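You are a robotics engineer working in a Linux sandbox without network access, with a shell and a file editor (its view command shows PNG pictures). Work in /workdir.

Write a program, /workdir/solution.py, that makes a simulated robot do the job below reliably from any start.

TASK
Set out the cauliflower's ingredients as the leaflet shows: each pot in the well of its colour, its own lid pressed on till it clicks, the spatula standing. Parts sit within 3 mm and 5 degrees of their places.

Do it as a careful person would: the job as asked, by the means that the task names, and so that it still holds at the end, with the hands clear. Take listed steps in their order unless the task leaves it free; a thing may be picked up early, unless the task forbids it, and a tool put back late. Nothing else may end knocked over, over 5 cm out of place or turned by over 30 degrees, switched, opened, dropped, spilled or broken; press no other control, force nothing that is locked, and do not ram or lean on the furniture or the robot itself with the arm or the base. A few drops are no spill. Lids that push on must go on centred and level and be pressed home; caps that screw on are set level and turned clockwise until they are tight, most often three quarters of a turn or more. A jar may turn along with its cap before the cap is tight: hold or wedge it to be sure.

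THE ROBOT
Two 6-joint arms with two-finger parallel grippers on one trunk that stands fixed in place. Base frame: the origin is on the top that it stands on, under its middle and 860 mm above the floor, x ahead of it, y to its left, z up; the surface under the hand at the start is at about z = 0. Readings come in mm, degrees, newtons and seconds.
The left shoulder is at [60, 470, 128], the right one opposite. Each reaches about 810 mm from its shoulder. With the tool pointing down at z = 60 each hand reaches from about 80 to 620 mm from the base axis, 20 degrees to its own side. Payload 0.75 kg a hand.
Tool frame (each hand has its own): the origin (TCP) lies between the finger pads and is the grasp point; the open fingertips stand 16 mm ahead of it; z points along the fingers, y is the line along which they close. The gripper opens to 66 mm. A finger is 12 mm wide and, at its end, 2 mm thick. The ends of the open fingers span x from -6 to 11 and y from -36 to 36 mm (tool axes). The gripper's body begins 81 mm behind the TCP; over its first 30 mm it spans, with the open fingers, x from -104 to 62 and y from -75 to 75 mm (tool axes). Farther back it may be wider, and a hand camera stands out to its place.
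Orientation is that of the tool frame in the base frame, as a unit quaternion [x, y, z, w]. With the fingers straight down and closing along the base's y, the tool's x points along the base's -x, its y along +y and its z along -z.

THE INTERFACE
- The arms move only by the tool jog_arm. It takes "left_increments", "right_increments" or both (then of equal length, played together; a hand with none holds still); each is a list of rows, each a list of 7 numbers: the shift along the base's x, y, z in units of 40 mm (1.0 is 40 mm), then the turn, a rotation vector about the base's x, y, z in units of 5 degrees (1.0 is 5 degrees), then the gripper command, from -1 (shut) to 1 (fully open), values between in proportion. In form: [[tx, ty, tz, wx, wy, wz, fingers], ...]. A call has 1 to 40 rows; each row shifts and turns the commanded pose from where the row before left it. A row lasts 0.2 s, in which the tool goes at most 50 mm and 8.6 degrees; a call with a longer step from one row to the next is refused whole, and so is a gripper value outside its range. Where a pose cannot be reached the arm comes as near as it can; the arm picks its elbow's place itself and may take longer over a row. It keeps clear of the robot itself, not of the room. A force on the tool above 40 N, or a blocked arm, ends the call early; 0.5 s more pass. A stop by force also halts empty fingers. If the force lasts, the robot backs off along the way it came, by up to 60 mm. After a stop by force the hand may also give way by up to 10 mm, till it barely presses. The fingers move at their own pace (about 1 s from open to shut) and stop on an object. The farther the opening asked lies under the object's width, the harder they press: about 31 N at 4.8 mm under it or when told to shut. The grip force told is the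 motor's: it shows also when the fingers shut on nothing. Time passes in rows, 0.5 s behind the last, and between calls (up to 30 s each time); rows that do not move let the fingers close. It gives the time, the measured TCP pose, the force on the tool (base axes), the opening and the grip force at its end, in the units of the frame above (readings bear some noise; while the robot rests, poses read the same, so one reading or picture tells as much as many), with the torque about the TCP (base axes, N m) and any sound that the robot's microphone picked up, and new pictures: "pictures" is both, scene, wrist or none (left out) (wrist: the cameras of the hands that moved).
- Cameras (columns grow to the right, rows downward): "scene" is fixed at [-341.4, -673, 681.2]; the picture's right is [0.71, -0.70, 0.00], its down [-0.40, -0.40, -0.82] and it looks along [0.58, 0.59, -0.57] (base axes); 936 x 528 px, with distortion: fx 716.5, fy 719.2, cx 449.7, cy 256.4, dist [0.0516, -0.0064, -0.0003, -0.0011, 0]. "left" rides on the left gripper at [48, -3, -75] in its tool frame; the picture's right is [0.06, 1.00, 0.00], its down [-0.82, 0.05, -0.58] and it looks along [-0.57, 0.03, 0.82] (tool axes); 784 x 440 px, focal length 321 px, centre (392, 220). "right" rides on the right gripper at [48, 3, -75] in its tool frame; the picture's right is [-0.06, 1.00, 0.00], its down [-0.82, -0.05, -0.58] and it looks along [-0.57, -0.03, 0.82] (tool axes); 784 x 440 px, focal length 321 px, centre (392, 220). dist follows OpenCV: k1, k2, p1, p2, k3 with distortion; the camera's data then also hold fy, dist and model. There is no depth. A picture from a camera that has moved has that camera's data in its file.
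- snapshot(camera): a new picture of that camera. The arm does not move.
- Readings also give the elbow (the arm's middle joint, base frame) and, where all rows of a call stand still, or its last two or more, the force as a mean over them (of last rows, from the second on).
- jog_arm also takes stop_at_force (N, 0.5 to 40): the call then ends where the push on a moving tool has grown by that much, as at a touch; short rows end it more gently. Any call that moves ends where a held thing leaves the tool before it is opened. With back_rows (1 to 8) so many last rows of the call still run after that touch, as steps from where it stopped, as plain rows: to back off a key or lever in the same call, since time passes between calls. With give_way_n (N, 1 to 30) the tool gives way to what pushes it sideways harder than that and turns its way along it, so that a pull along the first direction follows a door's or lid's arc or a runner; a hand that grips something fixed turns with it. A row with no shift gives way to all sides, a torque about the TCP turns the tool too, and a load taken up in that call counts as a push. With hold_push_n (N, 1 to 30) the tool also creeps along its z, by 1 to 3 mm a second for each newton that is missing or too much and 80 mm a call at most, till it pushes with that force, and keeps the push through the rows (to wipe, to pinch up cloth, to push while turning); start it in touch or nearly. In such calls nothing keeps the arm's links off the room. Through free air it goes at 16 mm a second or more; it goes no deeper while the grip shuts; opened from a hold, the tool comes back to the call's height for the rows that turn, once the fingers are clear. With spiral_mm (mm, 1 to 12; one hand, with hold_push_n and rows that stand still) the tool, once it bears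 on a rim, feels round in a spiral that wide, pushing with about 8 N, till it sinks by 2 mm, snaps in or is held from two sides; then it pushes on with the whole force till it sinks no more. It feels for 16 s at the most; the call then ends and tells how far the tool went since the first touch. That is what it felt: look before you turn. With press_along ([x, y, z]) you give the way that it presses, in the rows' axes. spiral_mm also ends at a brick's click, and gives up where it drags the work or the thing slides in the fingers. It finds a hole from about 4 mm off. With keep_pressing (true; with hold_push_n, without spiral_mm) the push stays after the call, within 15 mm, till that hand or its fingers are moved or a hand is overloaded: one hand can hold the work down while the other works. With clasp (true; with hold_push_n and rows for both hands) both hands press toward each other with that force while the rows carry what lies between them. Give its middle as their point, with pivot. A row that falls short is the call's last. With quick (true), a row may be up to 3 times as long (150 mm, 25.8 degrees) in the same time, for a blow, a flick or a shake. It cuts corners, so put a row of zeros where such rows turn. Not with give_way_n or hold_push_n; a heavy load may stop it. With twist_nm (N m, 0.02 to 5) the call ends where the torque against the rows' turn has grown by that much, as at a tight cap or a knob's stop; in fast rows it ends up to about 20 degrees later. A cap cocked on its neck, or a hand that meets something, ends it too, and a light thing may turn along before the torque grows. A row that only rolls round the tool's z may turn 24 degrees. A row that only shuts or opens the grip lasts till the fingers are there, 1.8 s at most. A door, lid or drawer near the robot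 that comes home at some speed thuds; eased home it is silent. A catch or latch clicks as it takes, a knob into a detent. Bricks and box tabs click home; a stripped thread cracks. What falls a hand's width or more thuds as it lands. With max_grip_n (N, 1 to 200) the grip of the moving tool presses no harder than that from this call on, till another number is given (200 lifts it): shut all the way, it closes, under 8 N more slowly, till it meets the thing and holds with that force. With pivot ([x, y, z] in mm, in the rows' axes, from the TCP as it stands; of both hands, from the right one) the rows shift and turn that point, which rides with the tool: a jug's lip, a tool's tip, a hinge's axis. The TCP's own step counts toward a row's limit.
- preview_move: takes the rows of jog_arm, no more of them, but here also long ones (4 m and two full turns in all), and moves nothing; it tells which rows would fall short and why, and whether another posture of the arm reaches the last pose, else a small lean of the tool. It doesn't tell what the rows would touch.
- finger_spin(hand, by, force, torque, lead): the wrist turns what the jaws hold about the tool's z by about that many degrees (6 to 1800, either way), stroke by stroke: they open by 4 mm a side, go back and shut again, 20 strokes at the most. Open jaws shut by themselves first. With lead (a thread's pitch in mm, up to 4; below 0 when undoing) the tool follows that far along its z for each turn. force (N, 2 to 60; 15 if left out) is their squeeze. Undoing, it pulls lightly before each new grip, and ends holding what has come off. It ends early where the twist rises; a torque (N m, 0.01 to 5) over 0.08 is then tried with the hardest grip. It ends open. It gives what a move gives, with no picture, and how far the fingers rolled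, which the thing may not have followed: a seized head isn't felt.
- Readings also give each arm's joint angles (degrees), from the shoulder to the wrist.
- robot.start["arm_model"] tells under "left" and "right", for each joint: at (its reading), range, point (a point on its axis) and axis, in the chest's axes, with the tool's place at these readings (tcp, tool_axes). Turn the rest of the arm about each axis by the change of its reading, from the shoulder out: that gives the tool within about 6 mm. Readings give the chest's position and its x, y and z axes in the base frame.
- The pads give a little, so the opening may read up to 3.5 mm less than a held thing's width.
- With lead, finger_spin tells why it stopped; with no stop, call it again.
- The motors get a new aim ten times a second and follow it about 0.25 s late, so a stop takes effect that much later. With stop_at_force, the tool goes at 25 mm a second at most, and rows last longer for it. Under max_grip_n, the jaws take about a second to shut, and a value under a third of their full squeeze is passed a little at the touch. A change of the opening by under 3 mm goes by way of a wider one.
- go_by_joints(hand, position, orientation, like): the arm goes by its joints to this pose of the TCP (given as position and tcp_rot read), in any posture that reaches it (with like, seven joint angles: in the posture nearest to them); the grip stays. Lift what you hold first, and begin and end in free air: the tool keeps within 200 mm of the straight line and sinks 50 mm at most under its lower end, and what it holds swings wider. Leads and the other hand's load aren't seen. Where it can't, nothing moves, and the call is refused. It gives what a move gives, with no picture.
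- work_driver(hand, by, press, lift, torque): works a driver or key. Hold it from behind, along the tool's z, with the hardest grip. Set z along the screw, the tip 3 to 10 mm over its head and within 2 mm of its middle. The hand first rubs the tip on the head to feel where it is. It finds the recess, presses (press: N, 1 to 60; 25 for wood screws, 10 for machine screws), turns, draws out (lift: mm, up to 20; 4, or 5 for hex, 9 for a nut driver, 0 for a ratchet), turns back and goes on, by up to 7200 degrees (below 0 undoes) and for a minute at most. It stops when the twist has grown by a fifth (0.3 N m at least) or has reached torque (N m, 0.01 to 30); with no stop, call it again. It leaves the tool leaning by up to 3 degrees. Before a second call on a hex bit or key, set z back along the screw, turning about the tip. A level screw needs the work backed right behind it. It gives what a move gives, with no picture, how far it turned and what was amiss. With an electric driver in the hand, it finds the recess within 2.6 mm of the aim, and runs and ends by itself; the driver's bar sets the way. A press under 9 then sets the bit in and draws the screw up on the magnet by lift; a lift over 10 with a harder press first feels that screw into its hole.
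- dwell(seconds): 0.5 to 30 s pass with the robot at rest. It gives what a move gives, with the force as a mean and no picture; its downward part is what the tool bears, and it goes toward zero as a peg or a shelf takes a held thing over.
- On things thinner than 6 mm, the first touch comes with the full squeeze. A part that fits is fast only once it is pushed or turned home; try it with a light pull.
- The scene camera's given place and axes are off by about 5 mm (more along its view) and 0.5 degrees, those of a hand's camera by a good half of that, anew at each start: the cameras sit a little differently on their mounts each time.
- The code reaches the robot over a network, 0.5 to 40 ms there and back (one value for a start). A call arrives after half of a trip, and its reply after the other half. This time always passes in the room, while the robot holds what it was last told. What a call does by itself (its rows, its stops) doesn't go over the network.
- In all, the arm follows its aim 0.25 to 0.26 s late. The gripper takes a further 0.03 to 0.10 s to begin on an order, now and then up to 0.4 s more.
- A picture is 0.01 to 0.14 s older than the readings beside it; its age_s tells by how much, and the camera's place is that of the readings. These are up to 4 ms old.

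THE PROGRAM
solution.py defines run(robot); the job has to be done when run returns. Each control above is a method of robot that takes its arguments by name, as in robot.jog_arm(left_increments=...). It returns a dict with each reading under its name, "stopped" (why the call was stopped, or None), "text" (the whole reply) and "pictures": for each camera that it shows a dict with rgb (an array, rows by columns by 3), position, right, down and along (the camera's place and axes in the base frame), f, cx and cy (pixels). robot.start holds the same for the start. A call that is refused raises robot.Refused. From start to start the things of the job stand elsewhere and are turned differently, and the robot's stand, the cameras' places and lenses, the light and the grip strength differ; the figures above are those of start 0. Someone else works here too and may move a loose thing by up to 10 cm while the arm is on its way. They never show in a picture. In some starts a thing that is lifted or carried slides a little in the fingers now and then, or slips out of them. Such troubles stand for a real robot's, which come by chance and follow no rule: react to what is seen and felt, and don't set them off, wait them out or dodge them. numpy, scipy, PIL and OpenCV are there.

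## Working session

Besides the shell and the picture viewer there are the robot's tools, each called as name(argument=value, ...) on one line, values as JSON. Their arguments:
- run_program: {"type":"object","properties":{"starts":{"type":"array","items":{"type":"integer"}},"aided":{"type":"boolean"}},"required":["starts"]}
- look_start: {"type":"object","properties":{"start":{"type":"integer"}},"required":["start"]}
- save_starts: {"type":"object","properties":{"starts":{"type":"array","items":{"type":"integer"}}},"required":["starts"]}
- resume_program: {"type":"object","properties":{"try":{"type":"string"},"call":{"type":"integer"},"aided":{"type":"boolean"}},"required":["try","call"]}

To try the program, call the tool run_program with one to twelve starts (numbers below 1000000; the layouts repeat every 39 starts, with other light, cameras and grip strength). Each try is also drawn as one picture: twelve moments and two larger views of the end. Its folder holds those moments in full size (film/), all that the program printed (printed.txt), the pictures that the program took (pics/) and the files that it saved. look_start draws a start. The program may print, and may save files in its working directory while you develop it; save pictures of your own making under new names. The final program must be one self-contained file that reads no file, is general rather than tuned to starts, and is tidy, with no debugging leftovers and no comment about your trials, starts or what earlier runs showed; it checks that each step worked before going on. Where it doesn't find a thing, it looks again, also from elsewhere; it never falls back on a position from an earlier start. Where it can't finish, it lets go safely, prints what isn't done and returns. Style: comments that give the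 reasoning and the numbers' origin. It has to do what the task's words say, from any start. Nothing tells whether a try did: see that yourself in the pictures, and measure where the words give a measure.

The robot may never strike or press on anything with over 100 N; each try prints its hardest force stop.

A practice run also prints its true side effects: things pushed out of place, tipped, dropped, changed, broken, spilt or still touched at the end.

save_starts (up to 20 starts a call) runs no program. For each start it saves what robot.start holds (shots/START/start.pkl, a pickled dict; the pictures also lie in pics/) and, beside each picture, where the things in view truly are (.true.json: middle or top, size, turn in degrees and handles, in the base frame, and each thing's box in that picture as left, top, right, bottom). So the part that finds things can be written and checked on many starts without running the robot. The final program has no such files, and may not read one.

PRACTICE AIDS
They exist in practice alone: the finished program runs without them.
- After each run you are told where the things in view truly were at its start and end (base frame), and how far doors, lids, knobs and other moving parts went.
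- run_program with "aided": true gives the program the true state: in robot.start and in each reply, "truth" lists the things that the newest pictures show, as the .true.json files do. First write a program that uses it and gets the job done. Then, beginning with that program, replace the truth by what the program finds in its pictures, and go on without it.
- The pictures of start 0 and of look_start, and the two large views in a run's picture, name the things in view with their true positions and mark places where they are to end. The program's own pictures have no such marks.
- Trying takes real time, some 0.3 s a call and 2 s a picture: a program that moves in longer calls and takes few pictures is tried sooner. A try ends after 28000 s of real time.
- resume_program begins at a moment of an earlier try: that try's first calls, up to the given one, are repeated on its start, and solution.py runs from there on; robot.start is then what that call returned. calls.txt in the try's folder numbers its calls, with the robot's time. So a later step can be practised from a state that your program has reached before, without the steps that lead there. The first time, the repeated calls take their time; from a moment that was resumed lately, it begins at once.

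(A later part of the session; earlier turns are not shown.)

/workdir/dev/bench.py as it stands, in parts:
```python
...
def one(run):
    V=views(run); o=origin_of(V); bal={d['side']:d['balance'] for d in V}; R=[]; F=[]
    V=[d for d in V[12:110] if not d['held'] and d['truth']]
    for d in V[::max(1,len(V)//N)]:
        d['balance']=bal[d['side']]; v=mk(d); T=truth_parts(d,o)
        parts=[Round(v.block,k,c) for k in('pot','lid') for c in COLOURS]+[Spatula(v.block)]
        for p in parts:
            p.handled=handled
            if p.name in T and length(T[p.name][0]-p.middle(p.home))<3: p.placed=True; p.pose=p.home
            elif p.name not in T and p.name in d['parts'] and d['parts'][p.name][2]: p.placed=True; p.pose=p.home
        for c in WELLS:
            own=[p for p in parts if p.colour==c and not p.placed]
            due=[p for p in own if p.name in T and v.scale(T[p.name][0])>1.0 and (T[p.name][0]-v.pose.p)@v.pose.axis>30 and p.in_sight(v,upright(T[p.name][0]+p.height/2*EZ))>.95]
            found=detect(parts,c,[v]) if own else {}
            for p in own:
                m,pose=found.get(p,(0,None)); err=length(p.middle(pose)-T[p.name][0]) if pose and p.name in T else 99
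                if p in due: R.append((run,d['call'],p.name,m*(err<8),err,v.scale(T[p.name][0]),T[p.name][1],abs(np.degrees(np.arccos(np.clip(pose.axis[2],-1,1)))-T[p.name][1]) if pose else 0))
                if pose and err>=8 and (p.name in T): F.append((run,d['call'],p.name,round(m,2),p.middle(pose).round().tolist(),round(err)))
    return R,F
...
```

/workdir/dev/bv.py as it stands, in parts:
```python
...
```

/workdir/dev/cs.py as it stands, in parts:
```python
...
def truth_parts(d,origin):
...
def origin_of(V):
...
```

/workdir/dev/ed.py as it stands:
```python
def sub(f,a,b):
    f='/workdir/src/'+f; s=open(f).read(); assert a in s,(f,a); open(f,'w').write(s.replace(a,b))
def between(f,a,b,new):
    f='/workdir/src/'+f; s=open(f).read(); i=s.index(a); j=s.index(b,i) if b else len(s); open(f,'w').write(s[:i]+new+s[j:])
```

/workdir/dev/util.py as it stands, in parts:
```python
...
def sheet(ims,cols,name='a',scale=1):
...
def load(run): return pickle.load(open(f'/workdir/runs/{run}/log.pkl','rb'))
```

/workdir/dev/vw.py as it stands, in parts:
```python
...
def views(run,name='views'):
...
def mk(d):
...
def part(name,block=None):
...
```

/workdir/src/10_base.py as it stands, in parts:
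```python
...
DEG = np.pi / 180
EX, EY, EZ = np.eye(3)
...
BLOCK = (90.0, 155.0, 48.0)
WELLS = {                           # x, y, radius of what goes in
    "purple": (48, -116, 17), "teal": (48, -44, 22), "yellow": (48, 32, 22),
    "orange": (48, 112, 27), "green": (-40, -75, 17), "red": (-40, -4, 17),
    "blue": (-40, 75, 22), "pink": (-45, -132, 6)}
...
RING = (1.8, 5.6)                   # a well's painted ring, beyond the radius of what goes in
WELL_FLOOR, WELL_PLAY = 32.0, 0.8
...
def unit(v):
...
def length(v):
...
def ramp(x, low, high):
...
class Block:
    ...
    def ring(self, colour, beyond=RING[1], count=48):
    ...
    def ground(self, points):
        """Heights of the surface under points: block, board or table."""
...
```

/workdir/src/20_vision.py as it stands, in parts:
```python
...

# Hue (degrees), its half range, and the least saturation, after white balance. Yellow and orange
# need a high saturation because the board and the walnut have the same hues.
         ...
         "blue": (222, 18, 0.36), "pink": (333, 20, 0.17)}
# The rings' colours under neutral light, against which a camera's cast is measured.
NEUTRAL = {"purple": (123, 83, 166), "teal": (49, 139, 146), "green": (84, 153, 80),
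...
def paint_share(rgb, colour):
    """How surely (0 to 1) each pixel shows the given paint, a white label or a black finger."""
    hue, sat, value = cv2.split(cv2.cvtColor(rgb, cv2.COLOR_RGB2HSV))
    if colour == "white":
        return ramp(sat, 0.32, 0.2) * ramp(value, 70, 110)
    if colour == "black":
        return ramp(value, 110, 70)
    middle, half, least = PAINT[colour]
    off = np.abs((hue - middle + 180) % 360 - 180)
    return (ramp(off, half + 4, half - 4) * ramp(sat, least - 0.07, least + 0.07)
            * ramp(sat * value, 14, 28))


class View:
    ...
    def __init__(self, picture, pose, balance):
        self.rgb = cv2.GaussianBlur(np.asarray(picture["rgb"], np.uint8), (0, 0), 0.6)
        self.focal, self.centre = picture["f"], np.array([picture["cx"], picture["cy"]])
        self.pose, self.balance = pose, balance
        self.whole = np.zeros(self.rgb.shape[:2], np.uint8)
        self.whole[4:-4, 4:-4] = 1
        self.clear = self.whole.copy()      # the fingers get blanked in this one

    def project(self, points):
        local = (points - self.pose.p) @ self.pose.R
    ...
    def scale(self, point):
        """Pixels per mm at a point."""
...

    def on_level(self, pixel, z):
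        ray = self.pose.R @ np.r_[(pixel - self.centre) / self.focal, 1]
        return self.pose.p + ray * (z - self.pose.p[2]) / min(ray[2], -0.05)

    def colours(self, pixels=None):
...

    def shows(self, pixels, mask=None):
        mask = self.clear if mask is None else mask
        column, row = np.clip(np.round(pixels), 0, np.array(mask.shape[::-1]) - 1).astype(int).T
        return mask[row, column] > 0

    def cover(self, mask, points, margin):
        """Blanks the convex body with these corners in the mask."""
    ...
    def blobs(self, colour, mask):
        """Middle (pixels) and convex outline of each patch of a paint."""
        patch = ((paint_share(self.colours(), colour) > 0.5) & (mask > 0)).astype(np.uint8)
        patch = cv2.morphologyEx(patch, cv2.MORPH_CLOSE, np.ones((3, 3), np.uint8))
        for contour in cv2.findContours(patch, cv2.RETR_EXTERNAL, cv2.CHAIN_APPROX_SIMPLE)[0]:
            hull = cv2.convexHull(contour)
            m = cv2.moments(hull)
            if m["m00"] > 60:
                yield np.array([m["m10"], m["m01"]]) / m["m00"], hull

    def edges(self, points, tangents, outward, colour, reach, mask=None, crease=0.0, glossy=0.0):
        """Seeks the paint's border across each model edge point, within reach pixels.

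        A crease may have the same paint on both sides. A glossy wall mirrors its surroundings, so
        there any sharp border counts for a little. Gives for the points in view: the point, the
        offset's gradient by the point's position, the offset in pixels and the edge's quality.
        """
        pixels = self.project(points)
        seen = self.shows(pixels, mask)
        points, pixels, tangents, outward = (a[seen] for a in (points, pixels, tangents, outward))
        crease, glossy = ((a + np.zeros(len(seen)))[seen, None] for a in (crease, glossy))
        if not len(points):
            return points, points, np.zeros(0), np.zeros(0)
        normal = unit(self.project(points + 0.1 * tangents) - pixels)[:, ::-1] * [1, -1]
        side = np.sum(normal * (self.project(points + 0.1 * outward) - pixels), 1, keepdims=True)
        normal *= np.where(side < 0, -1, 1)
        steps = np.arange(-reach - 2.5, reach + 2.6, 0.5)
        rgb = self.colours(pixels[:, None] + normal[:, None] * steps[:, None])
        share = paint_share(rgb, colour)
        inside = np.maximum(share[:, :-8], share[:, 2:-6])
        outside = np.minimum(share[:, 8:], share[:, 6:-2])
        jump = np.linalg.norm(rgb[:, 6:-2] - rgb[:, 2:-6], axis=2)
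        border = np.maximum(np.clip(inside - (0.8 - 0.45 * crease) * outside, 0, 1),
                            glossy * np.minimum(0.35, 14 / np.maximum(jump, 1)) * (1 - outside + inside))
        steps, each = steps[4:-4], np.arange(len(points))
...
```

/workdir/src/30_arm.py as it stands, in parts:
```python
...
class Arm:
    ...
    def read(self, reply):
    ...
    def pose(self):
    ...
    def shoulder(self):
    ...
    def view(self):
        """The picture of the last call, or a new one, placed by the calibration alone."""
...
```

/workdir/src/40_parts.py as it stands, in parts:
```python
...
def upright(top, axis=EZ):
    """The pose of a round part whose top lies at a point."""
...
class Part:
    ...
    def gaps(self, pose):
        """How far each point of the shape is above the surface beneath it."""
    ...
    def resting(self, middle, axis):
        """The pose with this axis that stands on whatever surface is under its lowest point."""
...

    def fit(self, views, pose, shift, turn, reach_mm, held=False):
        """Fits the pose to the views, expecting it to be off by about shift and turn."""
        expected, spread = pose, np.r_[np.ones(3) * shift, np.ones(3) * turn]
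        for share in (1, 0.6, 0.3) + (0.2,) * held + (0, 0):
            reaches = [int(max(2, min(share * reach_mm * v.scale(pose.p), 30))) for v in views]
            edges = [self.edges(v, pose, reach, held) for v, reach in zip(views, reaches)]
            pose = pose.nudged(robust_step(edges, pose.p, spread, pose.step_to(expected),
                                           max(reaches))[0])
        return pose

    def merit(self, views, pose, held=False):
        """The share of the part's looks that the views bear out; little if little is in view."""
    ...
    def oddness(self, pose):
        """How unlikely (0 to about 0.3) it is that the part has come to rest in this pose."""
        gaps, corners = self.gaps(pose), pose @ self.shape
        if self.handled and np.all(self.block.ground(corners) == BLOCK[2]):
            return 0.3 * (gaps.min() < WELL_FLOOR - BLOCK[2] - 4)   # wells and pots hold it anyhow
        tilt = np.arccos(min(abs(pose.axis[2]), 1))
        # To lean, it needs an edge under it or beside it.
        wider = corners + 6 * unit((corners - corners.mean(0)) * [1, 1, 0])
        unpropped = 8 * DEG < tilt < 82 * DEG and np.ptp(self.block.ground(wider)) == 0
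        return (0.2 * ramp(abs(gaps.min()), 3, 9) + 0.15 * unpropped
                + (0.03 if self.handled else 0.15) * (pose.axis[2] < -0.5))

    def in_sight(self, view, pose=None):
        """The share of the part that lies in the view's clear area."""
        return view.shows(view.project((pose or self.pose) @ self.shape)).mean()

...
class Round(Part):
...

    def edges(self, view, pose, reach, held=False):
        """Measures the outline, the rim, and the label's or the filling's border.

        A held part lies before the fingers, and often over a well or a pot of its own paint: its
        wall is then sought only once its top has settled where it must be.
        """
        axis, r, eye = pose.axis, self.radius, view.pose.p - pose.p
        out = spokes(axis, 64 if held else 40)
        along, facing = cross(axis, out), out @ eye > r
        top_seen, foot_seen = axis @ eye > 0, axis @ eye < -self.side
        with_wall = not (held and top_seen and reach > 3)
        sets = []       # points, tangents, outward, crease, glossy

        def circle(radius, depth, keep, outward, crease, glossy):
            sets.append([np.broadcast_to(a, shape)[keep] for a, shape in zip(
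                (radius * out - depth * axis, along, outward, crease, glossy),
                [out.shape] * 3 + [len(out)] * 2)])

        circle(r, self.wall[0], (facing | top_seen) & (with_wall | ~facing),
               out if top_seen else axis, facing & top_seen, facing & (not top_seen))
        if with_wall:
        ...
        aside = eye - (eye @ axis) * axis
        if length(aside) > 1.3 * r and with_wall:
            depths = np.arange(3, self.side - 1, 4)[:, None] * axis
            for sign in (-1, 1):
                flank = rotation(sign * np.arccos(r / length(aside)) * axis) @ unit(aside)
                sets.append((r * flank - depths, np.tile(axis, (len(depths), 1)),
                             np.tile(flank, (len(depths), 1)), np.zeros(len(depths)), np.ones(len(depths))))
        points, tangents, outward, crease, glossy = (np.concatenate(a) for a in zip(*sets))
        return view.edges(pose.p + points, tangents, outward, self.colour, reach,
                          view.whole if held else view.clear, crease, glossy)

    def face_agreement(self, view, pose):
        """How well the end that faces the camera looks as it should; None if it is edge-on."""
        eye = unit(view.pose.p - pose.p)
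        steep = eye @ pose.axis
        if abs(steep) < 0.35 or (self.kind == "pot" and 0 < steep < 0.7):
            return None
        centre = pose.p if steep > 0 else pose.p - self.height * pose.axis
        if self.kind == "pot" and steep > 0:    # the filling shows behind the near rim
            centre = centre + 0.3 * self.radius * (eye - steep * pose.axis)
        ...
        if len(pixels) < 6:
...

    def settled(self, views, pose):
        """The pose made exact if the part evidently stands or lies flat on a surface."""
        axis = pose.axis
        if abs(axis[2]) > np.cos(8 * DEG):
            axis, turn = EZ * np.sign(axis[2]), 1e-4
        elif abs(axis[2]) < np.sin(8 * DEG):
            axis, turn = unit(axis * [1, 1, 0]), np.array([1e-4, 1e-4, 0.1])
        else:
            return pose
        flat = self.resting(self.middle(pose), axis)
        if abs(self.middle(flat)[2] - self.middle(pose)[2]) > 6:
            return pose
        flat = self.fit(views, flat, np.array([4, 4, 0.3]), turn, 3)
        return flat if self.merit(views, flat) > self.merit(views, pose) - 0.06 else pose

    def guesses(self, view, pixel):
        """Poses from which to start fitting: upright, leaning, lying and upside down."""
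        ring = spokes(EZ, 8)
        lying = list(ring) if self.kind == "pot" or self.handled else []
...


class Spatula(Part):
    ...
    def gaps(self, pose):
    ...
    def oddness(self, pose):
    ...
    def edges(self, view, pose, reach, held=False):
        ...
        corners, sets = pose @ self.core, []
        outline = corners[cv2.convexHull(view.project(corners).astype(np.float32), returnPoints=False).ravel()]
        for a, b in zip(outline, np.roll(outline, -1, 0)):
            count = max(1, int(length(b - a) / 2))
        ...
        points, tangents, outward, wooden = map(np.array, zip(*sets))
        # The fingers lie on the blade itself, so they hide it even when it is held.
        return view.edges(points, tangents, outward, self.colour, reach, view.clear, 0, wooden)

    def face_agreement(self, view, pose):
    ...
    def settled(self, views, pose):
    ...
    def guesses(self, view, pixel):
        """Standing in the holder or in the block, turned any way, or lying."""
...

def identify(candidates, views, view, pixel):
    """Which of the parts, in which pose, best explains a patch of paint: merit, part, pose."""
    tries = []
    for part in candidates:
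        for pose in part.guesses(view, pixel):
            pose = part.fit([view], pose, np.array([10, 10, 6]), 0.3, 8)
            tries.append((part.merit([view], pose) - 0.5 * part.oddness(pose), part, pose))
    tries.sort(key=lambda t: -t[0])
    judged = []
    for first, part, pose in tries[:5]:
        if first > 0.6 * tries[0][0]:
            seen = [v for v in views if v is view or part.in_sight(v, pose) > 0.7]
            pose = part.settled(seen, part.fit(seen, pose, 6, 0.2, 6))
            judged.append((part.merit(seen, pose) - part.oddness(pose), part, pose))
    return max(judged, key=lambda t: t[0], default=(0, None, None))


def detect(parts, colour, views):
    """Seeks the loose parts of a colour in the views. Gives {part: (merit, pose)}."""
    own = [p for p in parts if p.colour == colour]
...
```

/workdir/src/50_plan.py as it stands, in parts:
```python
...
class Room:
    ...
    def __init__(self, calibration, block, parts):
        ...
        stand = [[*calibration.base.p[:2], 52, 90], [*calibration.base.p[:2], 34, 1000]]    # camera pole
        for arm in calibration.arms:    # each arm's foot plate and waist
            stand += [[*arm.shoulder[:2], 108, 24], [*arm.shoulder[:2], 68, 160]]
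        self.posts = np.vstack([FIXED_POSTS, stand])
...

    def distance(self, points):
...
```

```bash
cd /workdir; python3 - <<'E'
import sys; sys.path.insert(0,'dev')
from ed import *
between('20_vision.py','# Hue (degrees), its half','# The rings\' colours','''# Hue (degrees), its half range, and the least saturation where dark and where bright, after white
# balance. Board and walnut share the hues of yellow and orange; highlights bleach every paint.
PAINT = {"purple": (272, 28, 0.24, 0.20), "teal": (182, 26, 0.28, 0.24),
         "yellow": (54, 14, 0.48, 0.38), "orange": (26, 10, 0.58, 0.40),
         "green": (118, 38, 0.26, 0.20), "red": (-2, 14, 0.46, 0.30),
         "blue": (222, 18, 0.30, 0.26), "pink": (333, 20, 0.17, 0.17)}
''')
sub('20_vision.py','''    middle, half, least = PAINT[colour]
''','''    middle, half, dark, bright = PAINT[colour]
    least = dark + (bright - dark) * ramp(value, 130, 200)
''')
sub('20_vision.py','''        self.clear = self.whole.copy()      # the fingers get blanked in this one
''','''        self.clear = self.whole.copy()      # the fingers get blanked in this one
        self.paints = {}
''')
sub('20_vision.py','''    def shows(self, pixels, mask=None):''','''    def paint(self, colour):
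        if colour not in self.paints:
            self.paints = {colour: paint_share(self.colours(), colour).astype(np.float32)}
        return self.paints[colour]

    def shows(self, pixels, mask=None):''')
sub('20_vision.py','((paint_share(self.colours(), colour) > 0.5)','((self.paint(colour) > 0.5)')
sub('20_vision.py','''    def edges(self, points, tangents, outward, colour, reach,''','''    def normals(self, points, tangents, outward):
        """The outward directions in the picture, square to a model's edges."""
        pixels = self.project(points)
        normal = unit(self.project(points + 0.1 * tangents) - pixels)[:, ::-1] * [1, -1]
        side = np.sum(normal * (self.project(points + 0.1 * outward) - pixels), 1, keepdims=True)
        return normal * np.where(side < 0, -1, 1)

    def best_shift(self, points, tangents, outward, colour, reach):
        """The shift (pixels, up to reach) that lays most of a model's edges on the paint's border."""
        grid = np.linspace(-reach, reach, 17)
        shifts = np.stack(np.meshgrid(grid, grid), -1).reshape(-1, 1, 2)
        pixels = self.project(points) + shifts
        across = max(1.5, reach / 8) * self.normals(points, tangents, outward)
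        inside, outside = (cv2.remap(self.paint(colour), at.astype(np.float32), None, cv2.INTER_LINEAR)
                           for at in (pixels - across, pixels + across))
        return shifts[np.argmax(np.sum(inside * (1 - outside), 1)), 0]

    def edges(self, points, tangents, outward, colour, reach,''')
between('20_vision.py','        normal = unit(self.project(points + 0.1 * tangents) - pixels)[:, ::-1] * [1, -1]\n        side = np.sum(normal * (self.project(points + 0.1 * outward) - pixels), 1, keepdims=True)\n        normal *=','        steps = np.arange(-reach','        normal = self.normals(points, tangents, outward)\n')
# parts
sub('40_parts.py','''    def fit(self, views, pose, shift''','''    def edges(self, view, pose, reach, held=False):
        """Measures the outline. A held pot or lid lies before the fingers, not behind them."""
        points, tangents, outward, crease, glossy = self.outline(view, pose, reach, held)
        mask = view.whole if held and self.kind != "spatula" else view.clear
        return view.edges(points, tangents, outward, self.colour, reach, mask, crease, glossy)

    def slid(self, view, pose):
        """The pose shifted on its level to where the outline best meets the paint's border."""
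        middle = self.middle(pose)
        shift = view.best_shift(*self.outline(view, pose, 0, False)[:3], self.colour, 11 * view.scale(middle))
        return pose + (view.on_level(view.project(middle) + shift, middle[2]) - middle)

    def fit(self, views, pose, shift''')
sub('40_parts.py','''    def edges(self, view, pose, reach, held=False):
        """Measures the outline, the rim, and the label's or the filling's border.

        A held part lies before the fingers, and often over a well or a pot of its own paint: its
        wall is then sought only once its top has settled where it must be.
        """''','''    def outline(self, view, pose, reach, held):
        """The silhouette, the rim, and the label's or the filling's border.

        A held part is often over a well or a pot of its own paint: its wall is then sought only
        once its top has settled where it must be.
        """''')
between('40_parts.py','        return view.edges(pose.p + points','\n    def face_agreement','        return pose.p + points, tangents, outward, crease, glossy\n')
sub('40_parts.py','''    def edges(self, view, pose, reach, held=False):
        """Measures the blade's outline and''','''    def outline(self, view, pose, reach, held):
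        """The blade's silhouette and''')
between('40_parts.py','        # The fingers lie on the blade itself','\n    def face_agreement','        return points, tangents, outward, 0, wooden\n')
sub('40_parts.py','''        outline = corners[cv2''','''        hull = corners[cv2''')
sub('40_parts.py','zip(outline, np.roll(outline, -1, 0))','zip(hull, np.roll(hull, -1, 0))')
sub('40_parts.py','''            pose = part.fit([view], pose, np.array([10, 10, 6]), 0.3, 8)
''','''            pose = part.fit([view], part.slid(view, pose), 4, 0.25, 4)
''')
sub('50_plan.py','''# each arm's foot plate and waist
            stand += [[*arm.shoulder[:2], 108, 24], [*arm.shoulder[:2], 68, 160]]''','''# each arm's foot and waist, as wide as preview_move has them
            stand += [[*arm.shoulder[:2], 116, 89], [*arm.shoulder[:2], 65, 178]]''')
s=open('dev/bench.py').read()
s=s.replace("            due=[p for p in own if p.name in T and ","            if all(c+k in T for k in(' pot',' lid')) and length(T[c+' pot'][0]-T[c+' lid'][0])<26: continue\n            due=[p for p in own if p.name in T and length(T[p.name][0]-p.middle(p.home))>20 and ")
s=s.replace("if pose and err>=8 and (p.name in T)","if pose and err>=25 and (p.name in T) and v.scale(pose.p)>1")
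open('dev/bench.py','w').write(s)
E
R="007_start10 007_start6 013_start12 013_start13 013_start2 013_start5 013_start9"; time python3 dev/bench.py $R
```

```text
far
   pot pur 6 0.59/0.70 | tea 1 0.77/0.77 | yel 3 0.54/0.55 | ora 10 0.49/0.60 | gre 14 0.00/0.50 | red 7 0.00/0.47 | blu 12 0.48/0.62
   lid pur 5 0.46/0.52 | tea 4 0.82/0.88 | yel 8 0.65/0.82 | ora 6 0.00/0.29 | gre 10 0.53/0.74 | red 12 0.59/0.81 | blu 10 0.43/0.89
   spatula pin 9 0.53/0.75
near
   pot pur 6 0.32/0.68 | tea 3 0.14/0.69 | yel 7 0.31/0.64 | ora 11 0.00/0.63 | gre 10 0.00/0.61 | red 10 0.55/0.68 | blu 9 0.64/0.70
   lid pur 5 0.84/0.90 | tea 5 0.85/0.89 | yel 8 0.83/0.89 | ora 16 0.82/0.89 | gre 7 0.82/0.85 | red 6 0.86/0.87 | blu 5 0.80/0.86
   spatula pin 4 0.77/0.81
n 229 missed 25 <.55 44 err [0.91 4.83] tilt err [0.   3.33 8.58]
low near [('3_start12', 100, 'orange pot', 0.0), ('3_start13', 42, 'teal pot', 0.0), ('3_start13', 99, 'orange pot', 0.0), ('3_start2', 53, 'yellow pot', 0.0), ('3_start2', 57, 'yellow pot', 0.51), ('3_start2', 57, 'orange pot', 0.0), ('3_start2', 70, 'orange pot', 0.0), ('3_start2', 74, 'orange pot', 0.0), ('3_start2', 87, 'green pot', 0.0), ('3_start5', 30, 'purple pot', 0.0), ('3_start5', 30, 'red pot', 0.53), ('3_start5', 115, 'green pot', 0.0)]
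false 1 >.55: 0 [('3_start2', '40', 'green pot', '0.41', '[126.0, 370.0, 39.0]', '86')]
real	1m12.556s
user	2m11.125s
sys	0m7.762s
```

```bash
cd /workdir; cat > dev/d1.py <<'E'
import sys; sys.path.insert(0,'/workdir/dev')
from vw import *
from cs import truth_parts, origin_of
R,F=pickle.load(open('/tmp/bench.pkl','rb')); ims=[]
for run,call,name in [r[:3] for r in R if r[3]<.45 and r[5]>float(sys.argv[1])][:10]:
    V=views(run); d=[x for x in V if x['call']==call][0]; d['balance']=[x for x in V if x['side']==d['side']][-1]['balance']; v=mk(d); T=truth_parts(d,origin_of(V)); p=part(name); c=T[name][0]
    true=p.fit([v],upright(c+p.height/2*EZ),np.array([2,2,.3]),1e-4,2); print(run,call,name,c,T[name][1],'true merit %.2f'%p.merit([v],true),p.face_agreement(v,true))
    ps=[part(p.colour+' pot'),part(p.colour+' lid')]
    print('   detect',{k.name:(round(m,2),k.middle(q),q.axis) for k,(m,q) in detect(ps,p.colour,[v]).items()})
    im=v.raw.copy()
    for pixel,hull in v.blobs(p.colour,v.clear):
        if length(pixel-v.project(c))<60:
            for g in list(p.guesses(v,pixel))[:1]:
                s=p.slid(v,g); f=p.fit([v],s,4,.25,4); print('   size %.2f'%(np.sqrt(cv2.contourArea(hull)/np.pi)/p.radius/v.scale(v.on_level(pixel,25))),'guess',p.middle(g)-c,p.middle(s)-c,'->',p.middle(f)-c,f.axis,'%.2f'%p.merit([v],f))
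    u=v.project(c).astype(int); h=int(45*v.scale(c))
    for x in (im,np.dstack([(v.paint(p.colour)*255).astype(np.uint8)]*3)): ims.append(cv2.resize(np.pad(x,((400,400),(400,400),(0,0)))[u[1]+400-h:u[1]+400+h,u[0]+400-h:u[0]+400+h],(150,150)))
sheet(ims,10)
E
python3 dev/d1.py 1.6
```

```text
013_start12 100 orange pot [ 63. 280.  32.] 0 true merit 0.70 1.0
   detect {}
   size 1.21 guess [ 4.67 -2.63  0.  ] [1.54 0.11 0.  ] -> [ 1.38 -0.24  1.02] [-0.  0.  1.] 0.69
013_start13 42 teal pot [-167.  161.   20.] 0 true merit 0.68 1.0
   detect {}
   size 1.11 guess [ 3.06 -4.24  0.  ] [0.51 0.8  0.  ] -> [ 0.2  -0.12 -0.17] [0.01 0.02 1.  ] 0.66
013_start13 99 orange pot [-160.  249.   20.] 0 true merit 0.43 1.0
   detect {}
   size 1.02 guess [-0.62 -1.18  0.  ] [1.91 0.94 0.  ] -> [-1.13 -2.14 -7.74] [-0. -0.  1.] 0.52
013_start2 53 yellow pot [-162.  299.   20.] 0 true merit 0.50 0.8
   detect {}
   size 1.10 guess [ 0.77 -1.15  0.  ] [ 0.77 -1.15  0.  ] -> [ 0.39 -2.08 -6.94] [-0.   -0.01  1.  ] 0.46
013_start2 57 orange pot [-175.  214.   20.] 0 true merit 0.28 None
   detect {}
   size 0.71 guess [ -1.36 -27.21   0.  ] [  2.86 -37.32   0.  ] -> [  3.36 -36.52  -0.25] [-0.09 -0.02  1.  ] 0.13
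   size 0.68 guess [ 1.47 19.61  0.  ] [-2.74  4.82  0.  ] -> [-0.25 -2.75 -4.95] [-0.03  0.04  1.  ] 0.48
013_start2 70 orange pot [-175.  214.   20.] 0 true merit 0.50 1.0
   detect {}
   size 1.05 guess [ 0.72 -0.71  0.  ] [-0.66 -0.72  0.  ] -> [-0.11 -1.29 -6.18] [-0.   -0.01  1.  ] 0.51
013_start2 74 orange pot [-175.  214.   20.] 0 true merit 0.54 1.0
   detect {}
   size 1.07 guess [ 0.41 -1.17  0.  ] [0.26 1.57 0.  ] -> [-0.08 -1.46 -1.23] [-0.01  0.09  1.  ] 0.44
013_start2 87 green pot [ 65. 309.  32.] 0 true merit 0.66 0.936461
   detect {}
   size 1.22 guess [ 5.34 -3.88  0.  ] [ 1.23 -0.21  0.  ] -> [ 1.45 -0.16 -0.51] [-0.01 -0.    1.  ] 0.66
013_start5 30 purple pot [-40. 340.  32.] 0 true merit 0.60 1.0
   detect {}
   size 1.22 guess [ 4.73 -3.48  0.  ] [0.65 0.12 0.  ] -> [ 3.26 -0.73 -1.9 ] [-0.11  0.01  0.99] 0.58
013_start5 115 green pot [-164.  297.   20.] 0 true merit 0.51 0.7417501
   detect {}
   size 1.08 guess [-0.48 -5.02  0.  ] [-0.02  0.89  0.  ] -> [-0.05 -2.21 -8.09] [-0.01 -0.04  1.  ] 0.44
```

View /workdir/pics/a.png

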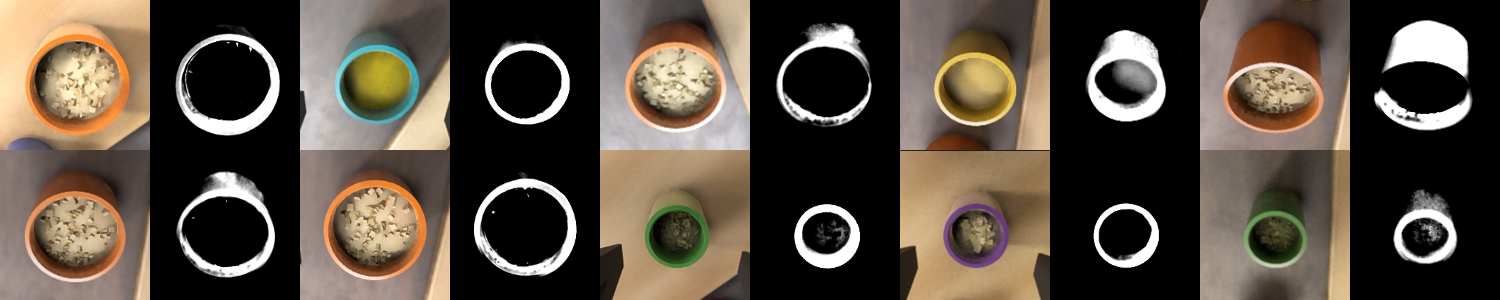

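```bash
cd /workdir; python3 - <<'E'
import sys; sys.path.insert(0,'dev')
from ed import *
between('40_parts.py','''    def settled(self, views, pose):
        """The pose made exact''','    def guesses(self, view, pixel):\n        """Poses from','''    def settled(self, views, pose):
        """The pose made exact if the part evidently stands or lies flat on a surface."""
        axis, middle = pose.axis, self.middle(pose)
        if abs(axis[2]) > np.cos(9 * DEG):
            axis, turn = EZ * np.sign(axis[2]), 1e-4
        elif abs(axis[2]) < np.sin(9 * DEG):
            axis, turn = unit(axis * [1, 1, 0]), np.array([1e-4, 1e-4, 0.1])
        else:
            return pose
        height = self.middle(self.resting(middle, axis))[2]
        if abs(height - middle[2]) > 11:
            return pose
        # A picture tells the direction to a thing better than its distance.
        flat = self.resting(views[-1].on_level(views[-1].project(middle), height), axis)
        flat = self.fit(views, flat, np.array([3, 3, 0.3]), turn, 2.5)
        return flat if self.belief(views, flat) > self.belief(views, pose) - 0.06 else pose

''')
sub('40_parts.py','''    def in_sight(self, view, pose=None):''','''    def belief(self, views, pose):
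        return self.merit(views, pose) - self.oddness(pose)

    def in_sight(self, view, pose=None):''')
between('40_parts.py','def identify(','def detect(','''def identify(candidates, views, view, pixel):
    """Which of the parts, in which pose, best explains a patch of paint: belief, part, pose."""
    tries = []
    for part in candidates:
        for pose in part.guesses(view, pixel):
            pose = part.fit([view], part.slid(view, pose), 4, 0.25, 4)
            tries.append((part.merit([view], pose) - 0.5 * part.oddness(pose), part, pose))
    tries.sort(key=lambda t: -t[0])
    judged = []
    for first, part, pose in tries[:5]:
        if first > 0.6 * tries[0][0]:
            seen = [v for v in views if v is not view and part.in_sight(v, pose) > 0.7] + [view]
            for reach in (2.5, 6):
                refit = part.settled(seen, part.fit(seen, pose, reach, 0.2, reach))
                judged.append((part.belief(seen, refit), part, refit))
    return max(judged, key=lambda t: t[0], default=(0, None, None))


''')
E
R="007_start10 007_start6 013_start12 013_start13 013_start2 013_start5 013_start9"; time python3 dev/bench.py $R; python3 dev/d1.py 1.0 | cut -c1-170
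```

```text
far
   pot pur 6 0.60/0.70 | tea 1 0.77/0.77 | yel 3 0.54/0.55 | ora 10 0.50/0.60 | gre 14 0.00/0.51 | red 7 0.00/0.56 | blu 12 0.48/0.61
   lid pur 5 0.49/0.52 | tea 4 0.82/0.88 | yel 8 0.67/0.87 | ora 6 0.00/0.29 | gre 10 0.57/0.75 | red 12 0.59/0.81 | blu 10 0.43/0.89
   spatula pin 9 0.53/0.76
near
   pot pur 6 0.32/0.68 | tea 3 0.68/0.69 | yel 7 0.51/0.64 | ora 11 0.44/0.71 | gre 10 0.57/0.62 | red 10 0.56/0.68 | blu 9 0.66/0.70
   lid pur 5 0.84/0.90 | tea 5 0.86/0.91 | yel 8 0.83/0.89 | ora 16 0.82/0.89 | gre 7 0.82/0.85 | red 6 0.86/0.87 | blu 5 0.81/0.87
   spatula pin 4 0.77/0.81
n 229 missed 14 <.55 37 err [0.89 4.33] tilt err [0.   1.76 4.85]
low near [('3_start13', 99, 'orange pot', 0.44), ('3_start2', 53, 'yellow pot', 0.5), ('3_start2', 57, 'yellow pot', 0.51), ('3_start2', 57, 'orange pot', 0.0), ('3_start2', 70, 'orange pot', 0.5), ('3_start5', 30, 'purple pot', 0.0), ('3_start5', 30, 'red pot', 0.53), ('3_start5', 115, 'green pot', 0.52)]
false 2 >.55: 0 [('7_start6', '220', 'green lid', '0.45', '[-109.0, -375.0, 25.0]', '168'), ('3_start2', '40', 'green pot', '0.41', '[126.0, 370.0, 39.0]', '86')]
007_start10 163 green pot [151. 141.  24.] 25 true merit 0.17 None
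   detect {'green pot': (np.float64(0.53), array([156.17, 145.55,  17.06]), array([0.87, 0.5 , 0.  ]))}
   size 1.29 guess [ 2.63  2.55 -4.  ] [-0.66  3.18 -4.  ] -> [-0.36  0.47 -2.35] [ 0.1  -0.21  0.97] 0.45
007_start10 187 green pot [151. 141.  24.] 25 true merit 0.17 None
   detect {'green pot': (np.float64(0.58), array([155.15, 146.77,  17.08]), array([ 0.79,  0.61, -0.  ]))}
   size 1.30 guess [ 2.77  3.09 -4.  ] [ 0.63  4.81 -4.  ] -> [ 1.2   2.85 -2.98] [0.4  0.09 0.91] 0.47
007_start6 31 blue lid [  81. -272.   20.] 0 true merit 0.39 0.5
   detect {'blue pot': (np.float64(0.57), array([-53.16, 483.51,  22.22]), array([-0.59,  0.81, -0.  ]))}
   size 0.23 guess [18.45  4.69  0.  ] [  5.64 -10.98   0.  ] -> [-0.48 -2.25 -0.14] [ 0.08 -0.03  1.  ] 0.32
   size 0.49 guess [-12.77   0.68   0.  ] [-1.69 -0.29  0.  ] -> [-0.57  3.53 -2.01] [ 0.01 -0.02  1.  ] 0.39
007_start6 68 green pot [158. 155.  25.] 46 true merit 0.17 None
   detect {}
   size 1.28 guess [11.74 -6.88 -5.  ] [ 4.69 -4.03 -5.  ] -> [ 9.32 -5.72 -7.41] [0.07 0.23 0.97] 0.37
013_start13 99 orange pot [-160.  249.   20.] 0 true merit 0.43 1.0
   detect {'orange pot': (np.float64(0.44), array([-159.85,  248.94,   19.75]), array([0., 0., 1.]))}
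   size 1.02 guess [-0.62 -1.18  0.  ] [1.91 0.94 0.  ] -> [-1.13 -2.14 -7.74] [-0. -0.  1.] 0.52
013_start2 53 orange pot [-175.  214.   20.] 0 true merit 0.28 None
   detect {}
   size 0.66 guess [ -2.13 -29.84   0.  ] [ -0.68 -13.9    0.  ] -> [-0.67 -4.92 -5.56] [-0.04 -0.08  1.  ] 0.37
   size 0.72 guess [ 1.12 19.3   0.  ] [-3.19  3.92  0.  ] -> [-0.58 -4.12 -5.84] [-0.03  0.04  1.  ] 0.46
013_start2 57 orange pot [-175.  214.   20.] 0 true merit 0.28 None
   detect {}
   size 0.71 guess [ -1.36 -27.21   0.  ] [  2.86 -37.32   0.  ] -> [  3.36 -36.52  -0.25] [-0.09 -0.02  1.  ] 0.13
   size 0.68 guess [ 1.47 19.61  0.  ] [-2.74  4.82  0.  ] -> [-0.25 -2.75 -4.95] [-0.03  0.04  1.  ] 0.48
013_start2 139 orange lid [   9. -203.   20.] 0 true merit 0.40 0.9229861
   detect {}
   size 0.52 guess [  2.92 -24.63   0.  ] [ 0.04 -2.22  0.  ] -> [ 1.03 -3.92 -1.52] [ 0.   -0.02  1.  ] 0.43
013_start2 243 pink spatula [  85. -370.   75.] 0 true merit 0.12 0.8888889
   detect {'pink pot': (np.float64(0.57), array([ 127.81, -356.04,   23.49]), array([-0.5 ,  0.87,  0.  ]))}
   size 1.63 guess [ 1.46  0.36 -0.5 ] [10.03 10.87 -0.5 ] -> [ 7.39  9.6  -1.45] [0.03 0.04 1.  ] 0.23
013_start5 30 purple pot [-40. 340.  32.] 0 true merit 0.60 1.0
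   detect {}
   size 1.22 guess [ 4.73 -3.48  0.  ] [0.65 0.12 0.  ] -> [ 3.26 -0.73 -1.9 ] [-0.11  0.01  0.99] 0.58
real	1m36.490s
user	2m57.061s
sys	0m8.106s
```

View /workdir/pics/a.png

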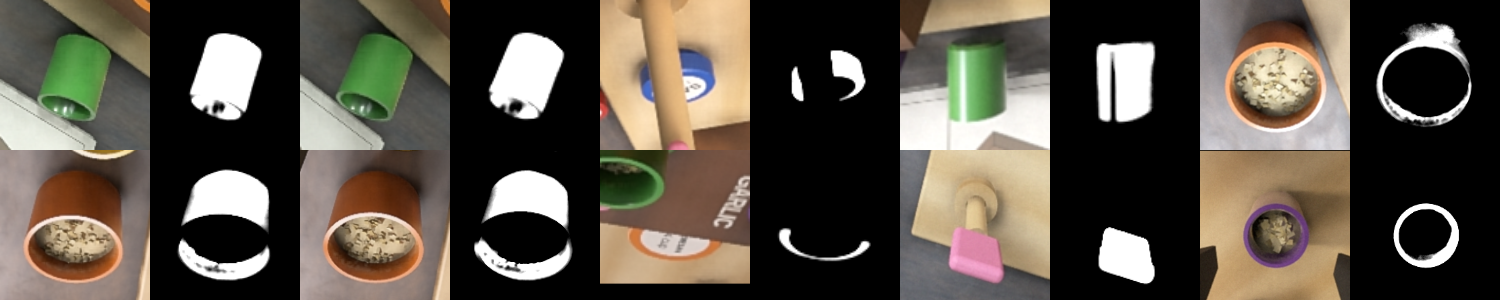

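```bash
cd /workdir; python3 - <<'E'
import sys; sys.path.insert(0,'/workdir/dev')
from vw import *
V=views('013_start5'); d=[x for x in V if x['call']==30][0]; v=mk(d); p=part('purple pot'); l=part('purple lid')
mask=v.clear.copy(); v.cover(mask,p.block.ring('purple'),2); print(mask.mean(),v.clear.mean())
for pixel,hull in v.blobs('purple',mask):
    print(pixel,v.on_level(pixel,25))
    for q in (p,l):
      for g in q.guesses(v,pixel):
        f=q.fit([v],q.slid(v,g),4,.25,4); print(q.name,g.axis,'->',q.middle(f),f.axis,'%.2f %.2f'%(q.merit([v],f),q.oddness(f)))
    m,q,f=identify([p,l],[v],v,pixel); print(m,q.name,q.middle(f),f.axis)
E
```

```text
0.5727446660482375 0.5727446660482375
[391.46 125.17] [-33.49 334.93  25.  ]
purple pot [0. 0. 1.] -> [-36.74 339.27  30.1 ] [-0.11  0.01  0.99] 0.58 0.02
purple pot [0.   0.57 0.82] -> [-32.98 333.52  30.94] [-0.31  0.32  0.89] 0.59 0.27
purple pot [-0.57  0.    0.82] -> [-32.09 337.3   30.02] [-0.36  0.1   0.93] 0.57 0.28
purple pot [-0.   -0.57  0.82] -> [-37.44 342.48  31.41] [-0.06 -0.23  0.97] 0.38 0.19
purple pot [ 0.57 -0.    0.82] -> [-41.26 338.75  31.05] [0.21 0.03 0.98] 0.38 0.19
purple pot [0. 1. 0.] -> [-36.1  333.51  34.12] [-0.01  1.   -0.  ] 0.12 0.07
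purple pot [-0.71  0.71  0.  ] -> [-37.8  339.57  26.19] [-0.63  0.75  0.21] 0.21 0.26
purple pot [-1.  0.  0.] -> [-31.8  335.37  33.25] [-1.   -0.05 -0.02] 0.10 0.03
purple pot [-0.71 -0.71  0.  ] -> [-36.74 328.9   23.06] [-0.72 -0.66  0.2 ] 0.10 0.35
purple pot [-0. -1.  0.] -> [-36.06 333.95  30.3 ] [ 0.03 -1.   -0.01] 0.09 0.00
purple pot [ 0.71 -0.71  0.  ] -> [-43.11 344.74  39.47] [ 0.64 -0.7  -0.33] 0.11 0.22
purple pot [ 1. -0.  0.] -> [-32.51 333.9   30.03] [ 0.99 -0.1   0.04] 0.13 0.00
purple pot [0.71 0.71 0.  ] -> [-39.7  339.49  19.95] [ 0.66  0.75 -0.01] 0.24 0.20
purple lid [0. 0. 1.] -> [-35.38 335.46  32.  ] [-0.36 -0.02  0.93] 0.21 0.30
purple lid [0.   0.57 0.82] -> [-37.36 337.28  40.37] [-0.15  0.54  0.83] 0.26 0.35
purple lid [-0.57  0.    0.82] -> [-35.31 335.87  35.55] [-0.55  0.08  0.83] 0.20 0.35
purple lid [-0.   -0.57  0.82] -> [-34.44 344.15  23.21] [-0.09 -0.46  0.88] 0.16 0.15
purple lid [ 0.57 -0.    0.82] -> [-45.97 335.08  19.45] [0.65 0.01 0.76] 0.13 0.31
0.3874264226645284 purple pot [-30.64 332.35  36.35] [-0.49  0.43  0.76]
```

```bash
cd /workdir; python3 - <<'E'
import sys; sys.path.insert(0,'dev')
from ed import *
sub('40_parts.py','''            for reach in (2.5, 6):
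                refit = part.settled(seen, part.fit(seen, pose, reach, 0.2, reach))
''','''            for refit in [pose] + [part.fit(seen, pose, reach, 0.2, reach) for reach in (2.5, 6)]:
                refit = part.settled(seen, refit)
''')
E
R="007_start10 007_start6 013_start12 013_start13 013_start2 013_start5 013_start9"; time python3 dev/bench.py -h -n 14 $R; python3 dev/bv.py false
```

```text
far
   pot pur 5 0.53/0.69 | tea 1 0.77/0.77 | yel 2 0.62/0.63 | ora 1 0.82/0.82 | gre 6 0.25/0.52 | red 4 0.14/0.47 | blu 6 0.47/0.60
   lid pur 2 0.49/0.54 | tea 4 0.77/0.88 | yel 4 0.21/0.75 | ora 4 0.00/0.29 | gre 4 0.65/0.74 | red 3 0.64/0.86 | blu 5 0.86/0.90
   spatula pin 8 0.68/0.72
near
   pot pur 2 0.66/0.76 | tea 1 0.69/0.69 | yel 5 0.61/0.65 | ora 11 0.56/0.73 | gre 5 0.60/0.62 | red 6 0.57/0.65 | blu 7 0.66/0.71
   lid pur 3 0.71/0.86 | tea 3 0.85/0.87 | yel 3 0.83/0.88 | ora 7 0.89/0.91 | gre 4 0.78/0.84 | red 3 0.87/0.87 | blu 3 0.87/0.88
   spatula pin 3 0.65/0.75
n 125 missed 5 <.55 15 err [0.92 4.5 ] tilt err [  0.    17.43 180.  ]
low near [('3_start2', 70, 'orange pot', 0.5)]
false 104 >.55: 36 [('3_start9', '25', 'purple pot', '0.8', '[39.0, -122.0, 101.0]', '479'), ('3_start5', '26', 'purple pot', '0.78', '[39.0, -122.0, 100.0]', '474'), ('3_start13', '98', 'orange lid', '0.69', '[17.0, 112.0, 86.0]', '512'), ('3_start5', '57', 'red pot', '0.69', '[-36.0, -23.0, 78.0]', '300'), ('7_start6', '23', 'purple pot', '0.66', '[48.0, -133.0, 74.0]', '247'), ('7_start6', '113', 'orange pot', '0.66', '[46.0, 118.0, 61.0]', '312'), ('3_start2', '22', 'purple pot', '0.66', '[39.0, -127.0, 66.0]', '363'), ('3_start9', '55', 'red pot', '0.64', '[-37.0, -31.0, 81.0]', '297')]
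real	1m45.211s
user	3m22.806s
sys	0m4.470s
```

View /workdir/pics/a.png

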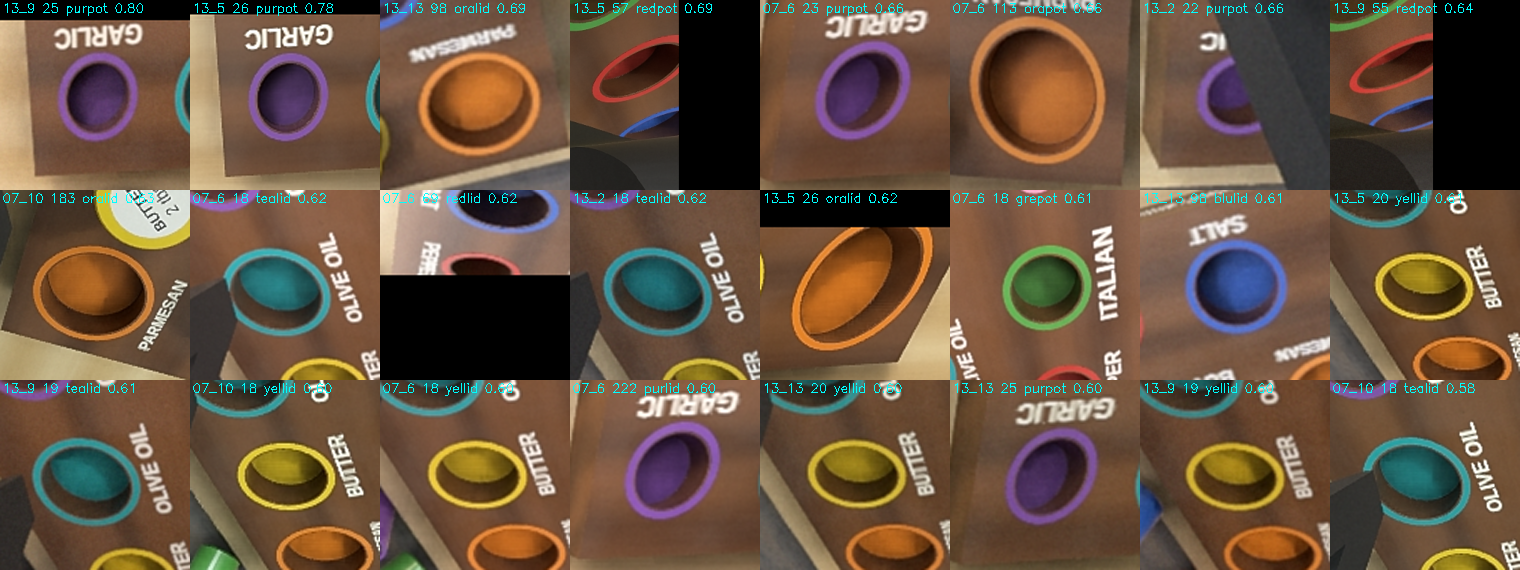

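```bash
cd /workdir; python3 - <<'E'
import sys; sys.path.insert(0,'dev')
from ed import *
sub('20_vision.py','''    def on_level(self, pixel, z):
        ray = self.pose.R @ np.r_[(pixel - self.centre) / self.focal, 1]
        return self.pose.p + ray * (z - self.pose.p[2]) / min(ray[2], -0.05)
''','''    def on_level(self, pixels, z):
        rays = (pixels - self.centre) / self.focal @ self.pose.R.T[:2] + self.pose.axis
        return self.pose.p + rays * (z - self.pose.p[2]) / np.minimum(rays[..., 2:], -0.05)
''')
between('40_parts.py','''        if self.handled and np.all(self.block.ground(corners)''','''        tilt = np.arccos(min(abs''','''        if self.handled and np.all(self.block.ground(corners) == BLOCK[2]):
            # A well may hold it at any angle, and a lid may lie on a pot, which stands 24 mm proud.
            return (0.3 * (gaps.min() < WELL_FLOOR - BLOCK[2] - 4) + 0.1 * (pose.axis[2] < -0.5)
                    + 0.4 * ramp(gaps.min() - 24 * (self.kind == "lid"), 4, 12))
''')
sub('40_parts.py','''    def belief(self, views, pose):
        return self.merit(views, pose) - self.oddness(pose)
''','''    def mimicry(self, view, pose):
        """How far (0 to 1) the outline merely traces the ring or the painted floor of the well."""
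        pixels, well = view.project(self.outline(view, pose, 0, False)[0]), self.block.well(self.colour)
        traced = [abs(np.linalg.norm((view.on_level(pixels, z) - well)[:, :2], axis=1)
                      - WELLS[self.colour][2] - beyond) < 1.3
                  for z, beyond in ((BLOCK[2], RING[1]), (WELL_FLOOR, 0))]
        return ramp(np.any(traced, 0).mean(), 0.25, 0.45)

    def belief(self, views, pose):
        return self.merit(views, pose) - self.oddness(pose) - 0.4 * self.mimicry(views[-1], pose)
''')
E
R="007_start10 007_start6 013_start12 013_start13 013_start2 013_start5 013_start9"; time python3 dev/bench.py -h -n 14 $R; python3 dev/bv.py false
```

```text
far
   pot pur 5 0.53/0.69 | tea 1 0.77/0.77 | yel 2 0.62/0.63 | ora 1 0.82/0.82 | gre 6 0.25/0.52 | red 4 0.47/0.51 | blu 6 0.47/0.60
   lid pur 2 0.49/0.54 | tea 4 0.77/0.88 | yel 4 0.21/0.75 | ora 4 0.00/0.29 | gre 4 0.65/0.74 | red 3 0.64/0.86 | blu 5 0.86/0.90
   spatula pin 8 0.68/0.72
near
   pot pur 2 0.66/0.76 | tea 1 0.69/0.69 | yel 5 0.61/0.65 | ora 11 0.56/0.73 | gre 5 0.60/0.62 | red 6 0.57/0.65 | blu 7 0.66/0.71
   lid pur 3 0.71/0.86 | tea 3 0.85/0.87 | yel 3 0.83/0.88 | ora 7 0.89/0.91 | gre 4 0.78/0.84 | red 3 0.87/0.87 | blu 3 0.87/0.88
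   spatula pin 3 0.65/0.75
n 125 missed 4 <.55 14 err [0.93 4.5 ] tilt err [  0.    10.93 180.  ]
low near [('3_start2', 70, 'orange pot', 0.5)]
false 22 >.55: 0 [('3_start9', '229', 'blue lid', '0.53', '[-39.0, 75.0, 64.0]', '356'), ('7_start6', '69', 'red lid', '0.52', '[-43.0, 55.0, 76.0]', '353'), ('3_start9', '235', 'blue lid', '0.52', '[-40.0, 91.0, 89.0]', '375'), ('7_start6', '165', 'orange lid', '0.49', '[45.0, 96.0, 75.0]', '318'), ('3_start5', '57', 'red pot', '0.46', '[-36.0, -14.0, 72.0]', '290'), ('3_start5', '94', 'blue lid', '0.46', '[-51.0, 113.0, 54.0]', '291'), ('7_start10', '188', 'blue lid', '0.45', '[-45.0, 84.0, 55.0]', '401'), ('3_start9', '245', 'orange lid', '0.45', '[45.0, 113.0, 67.0]', '261')]
real	1m42.718s
user	3m17.118s
sys	0m4.298s
```

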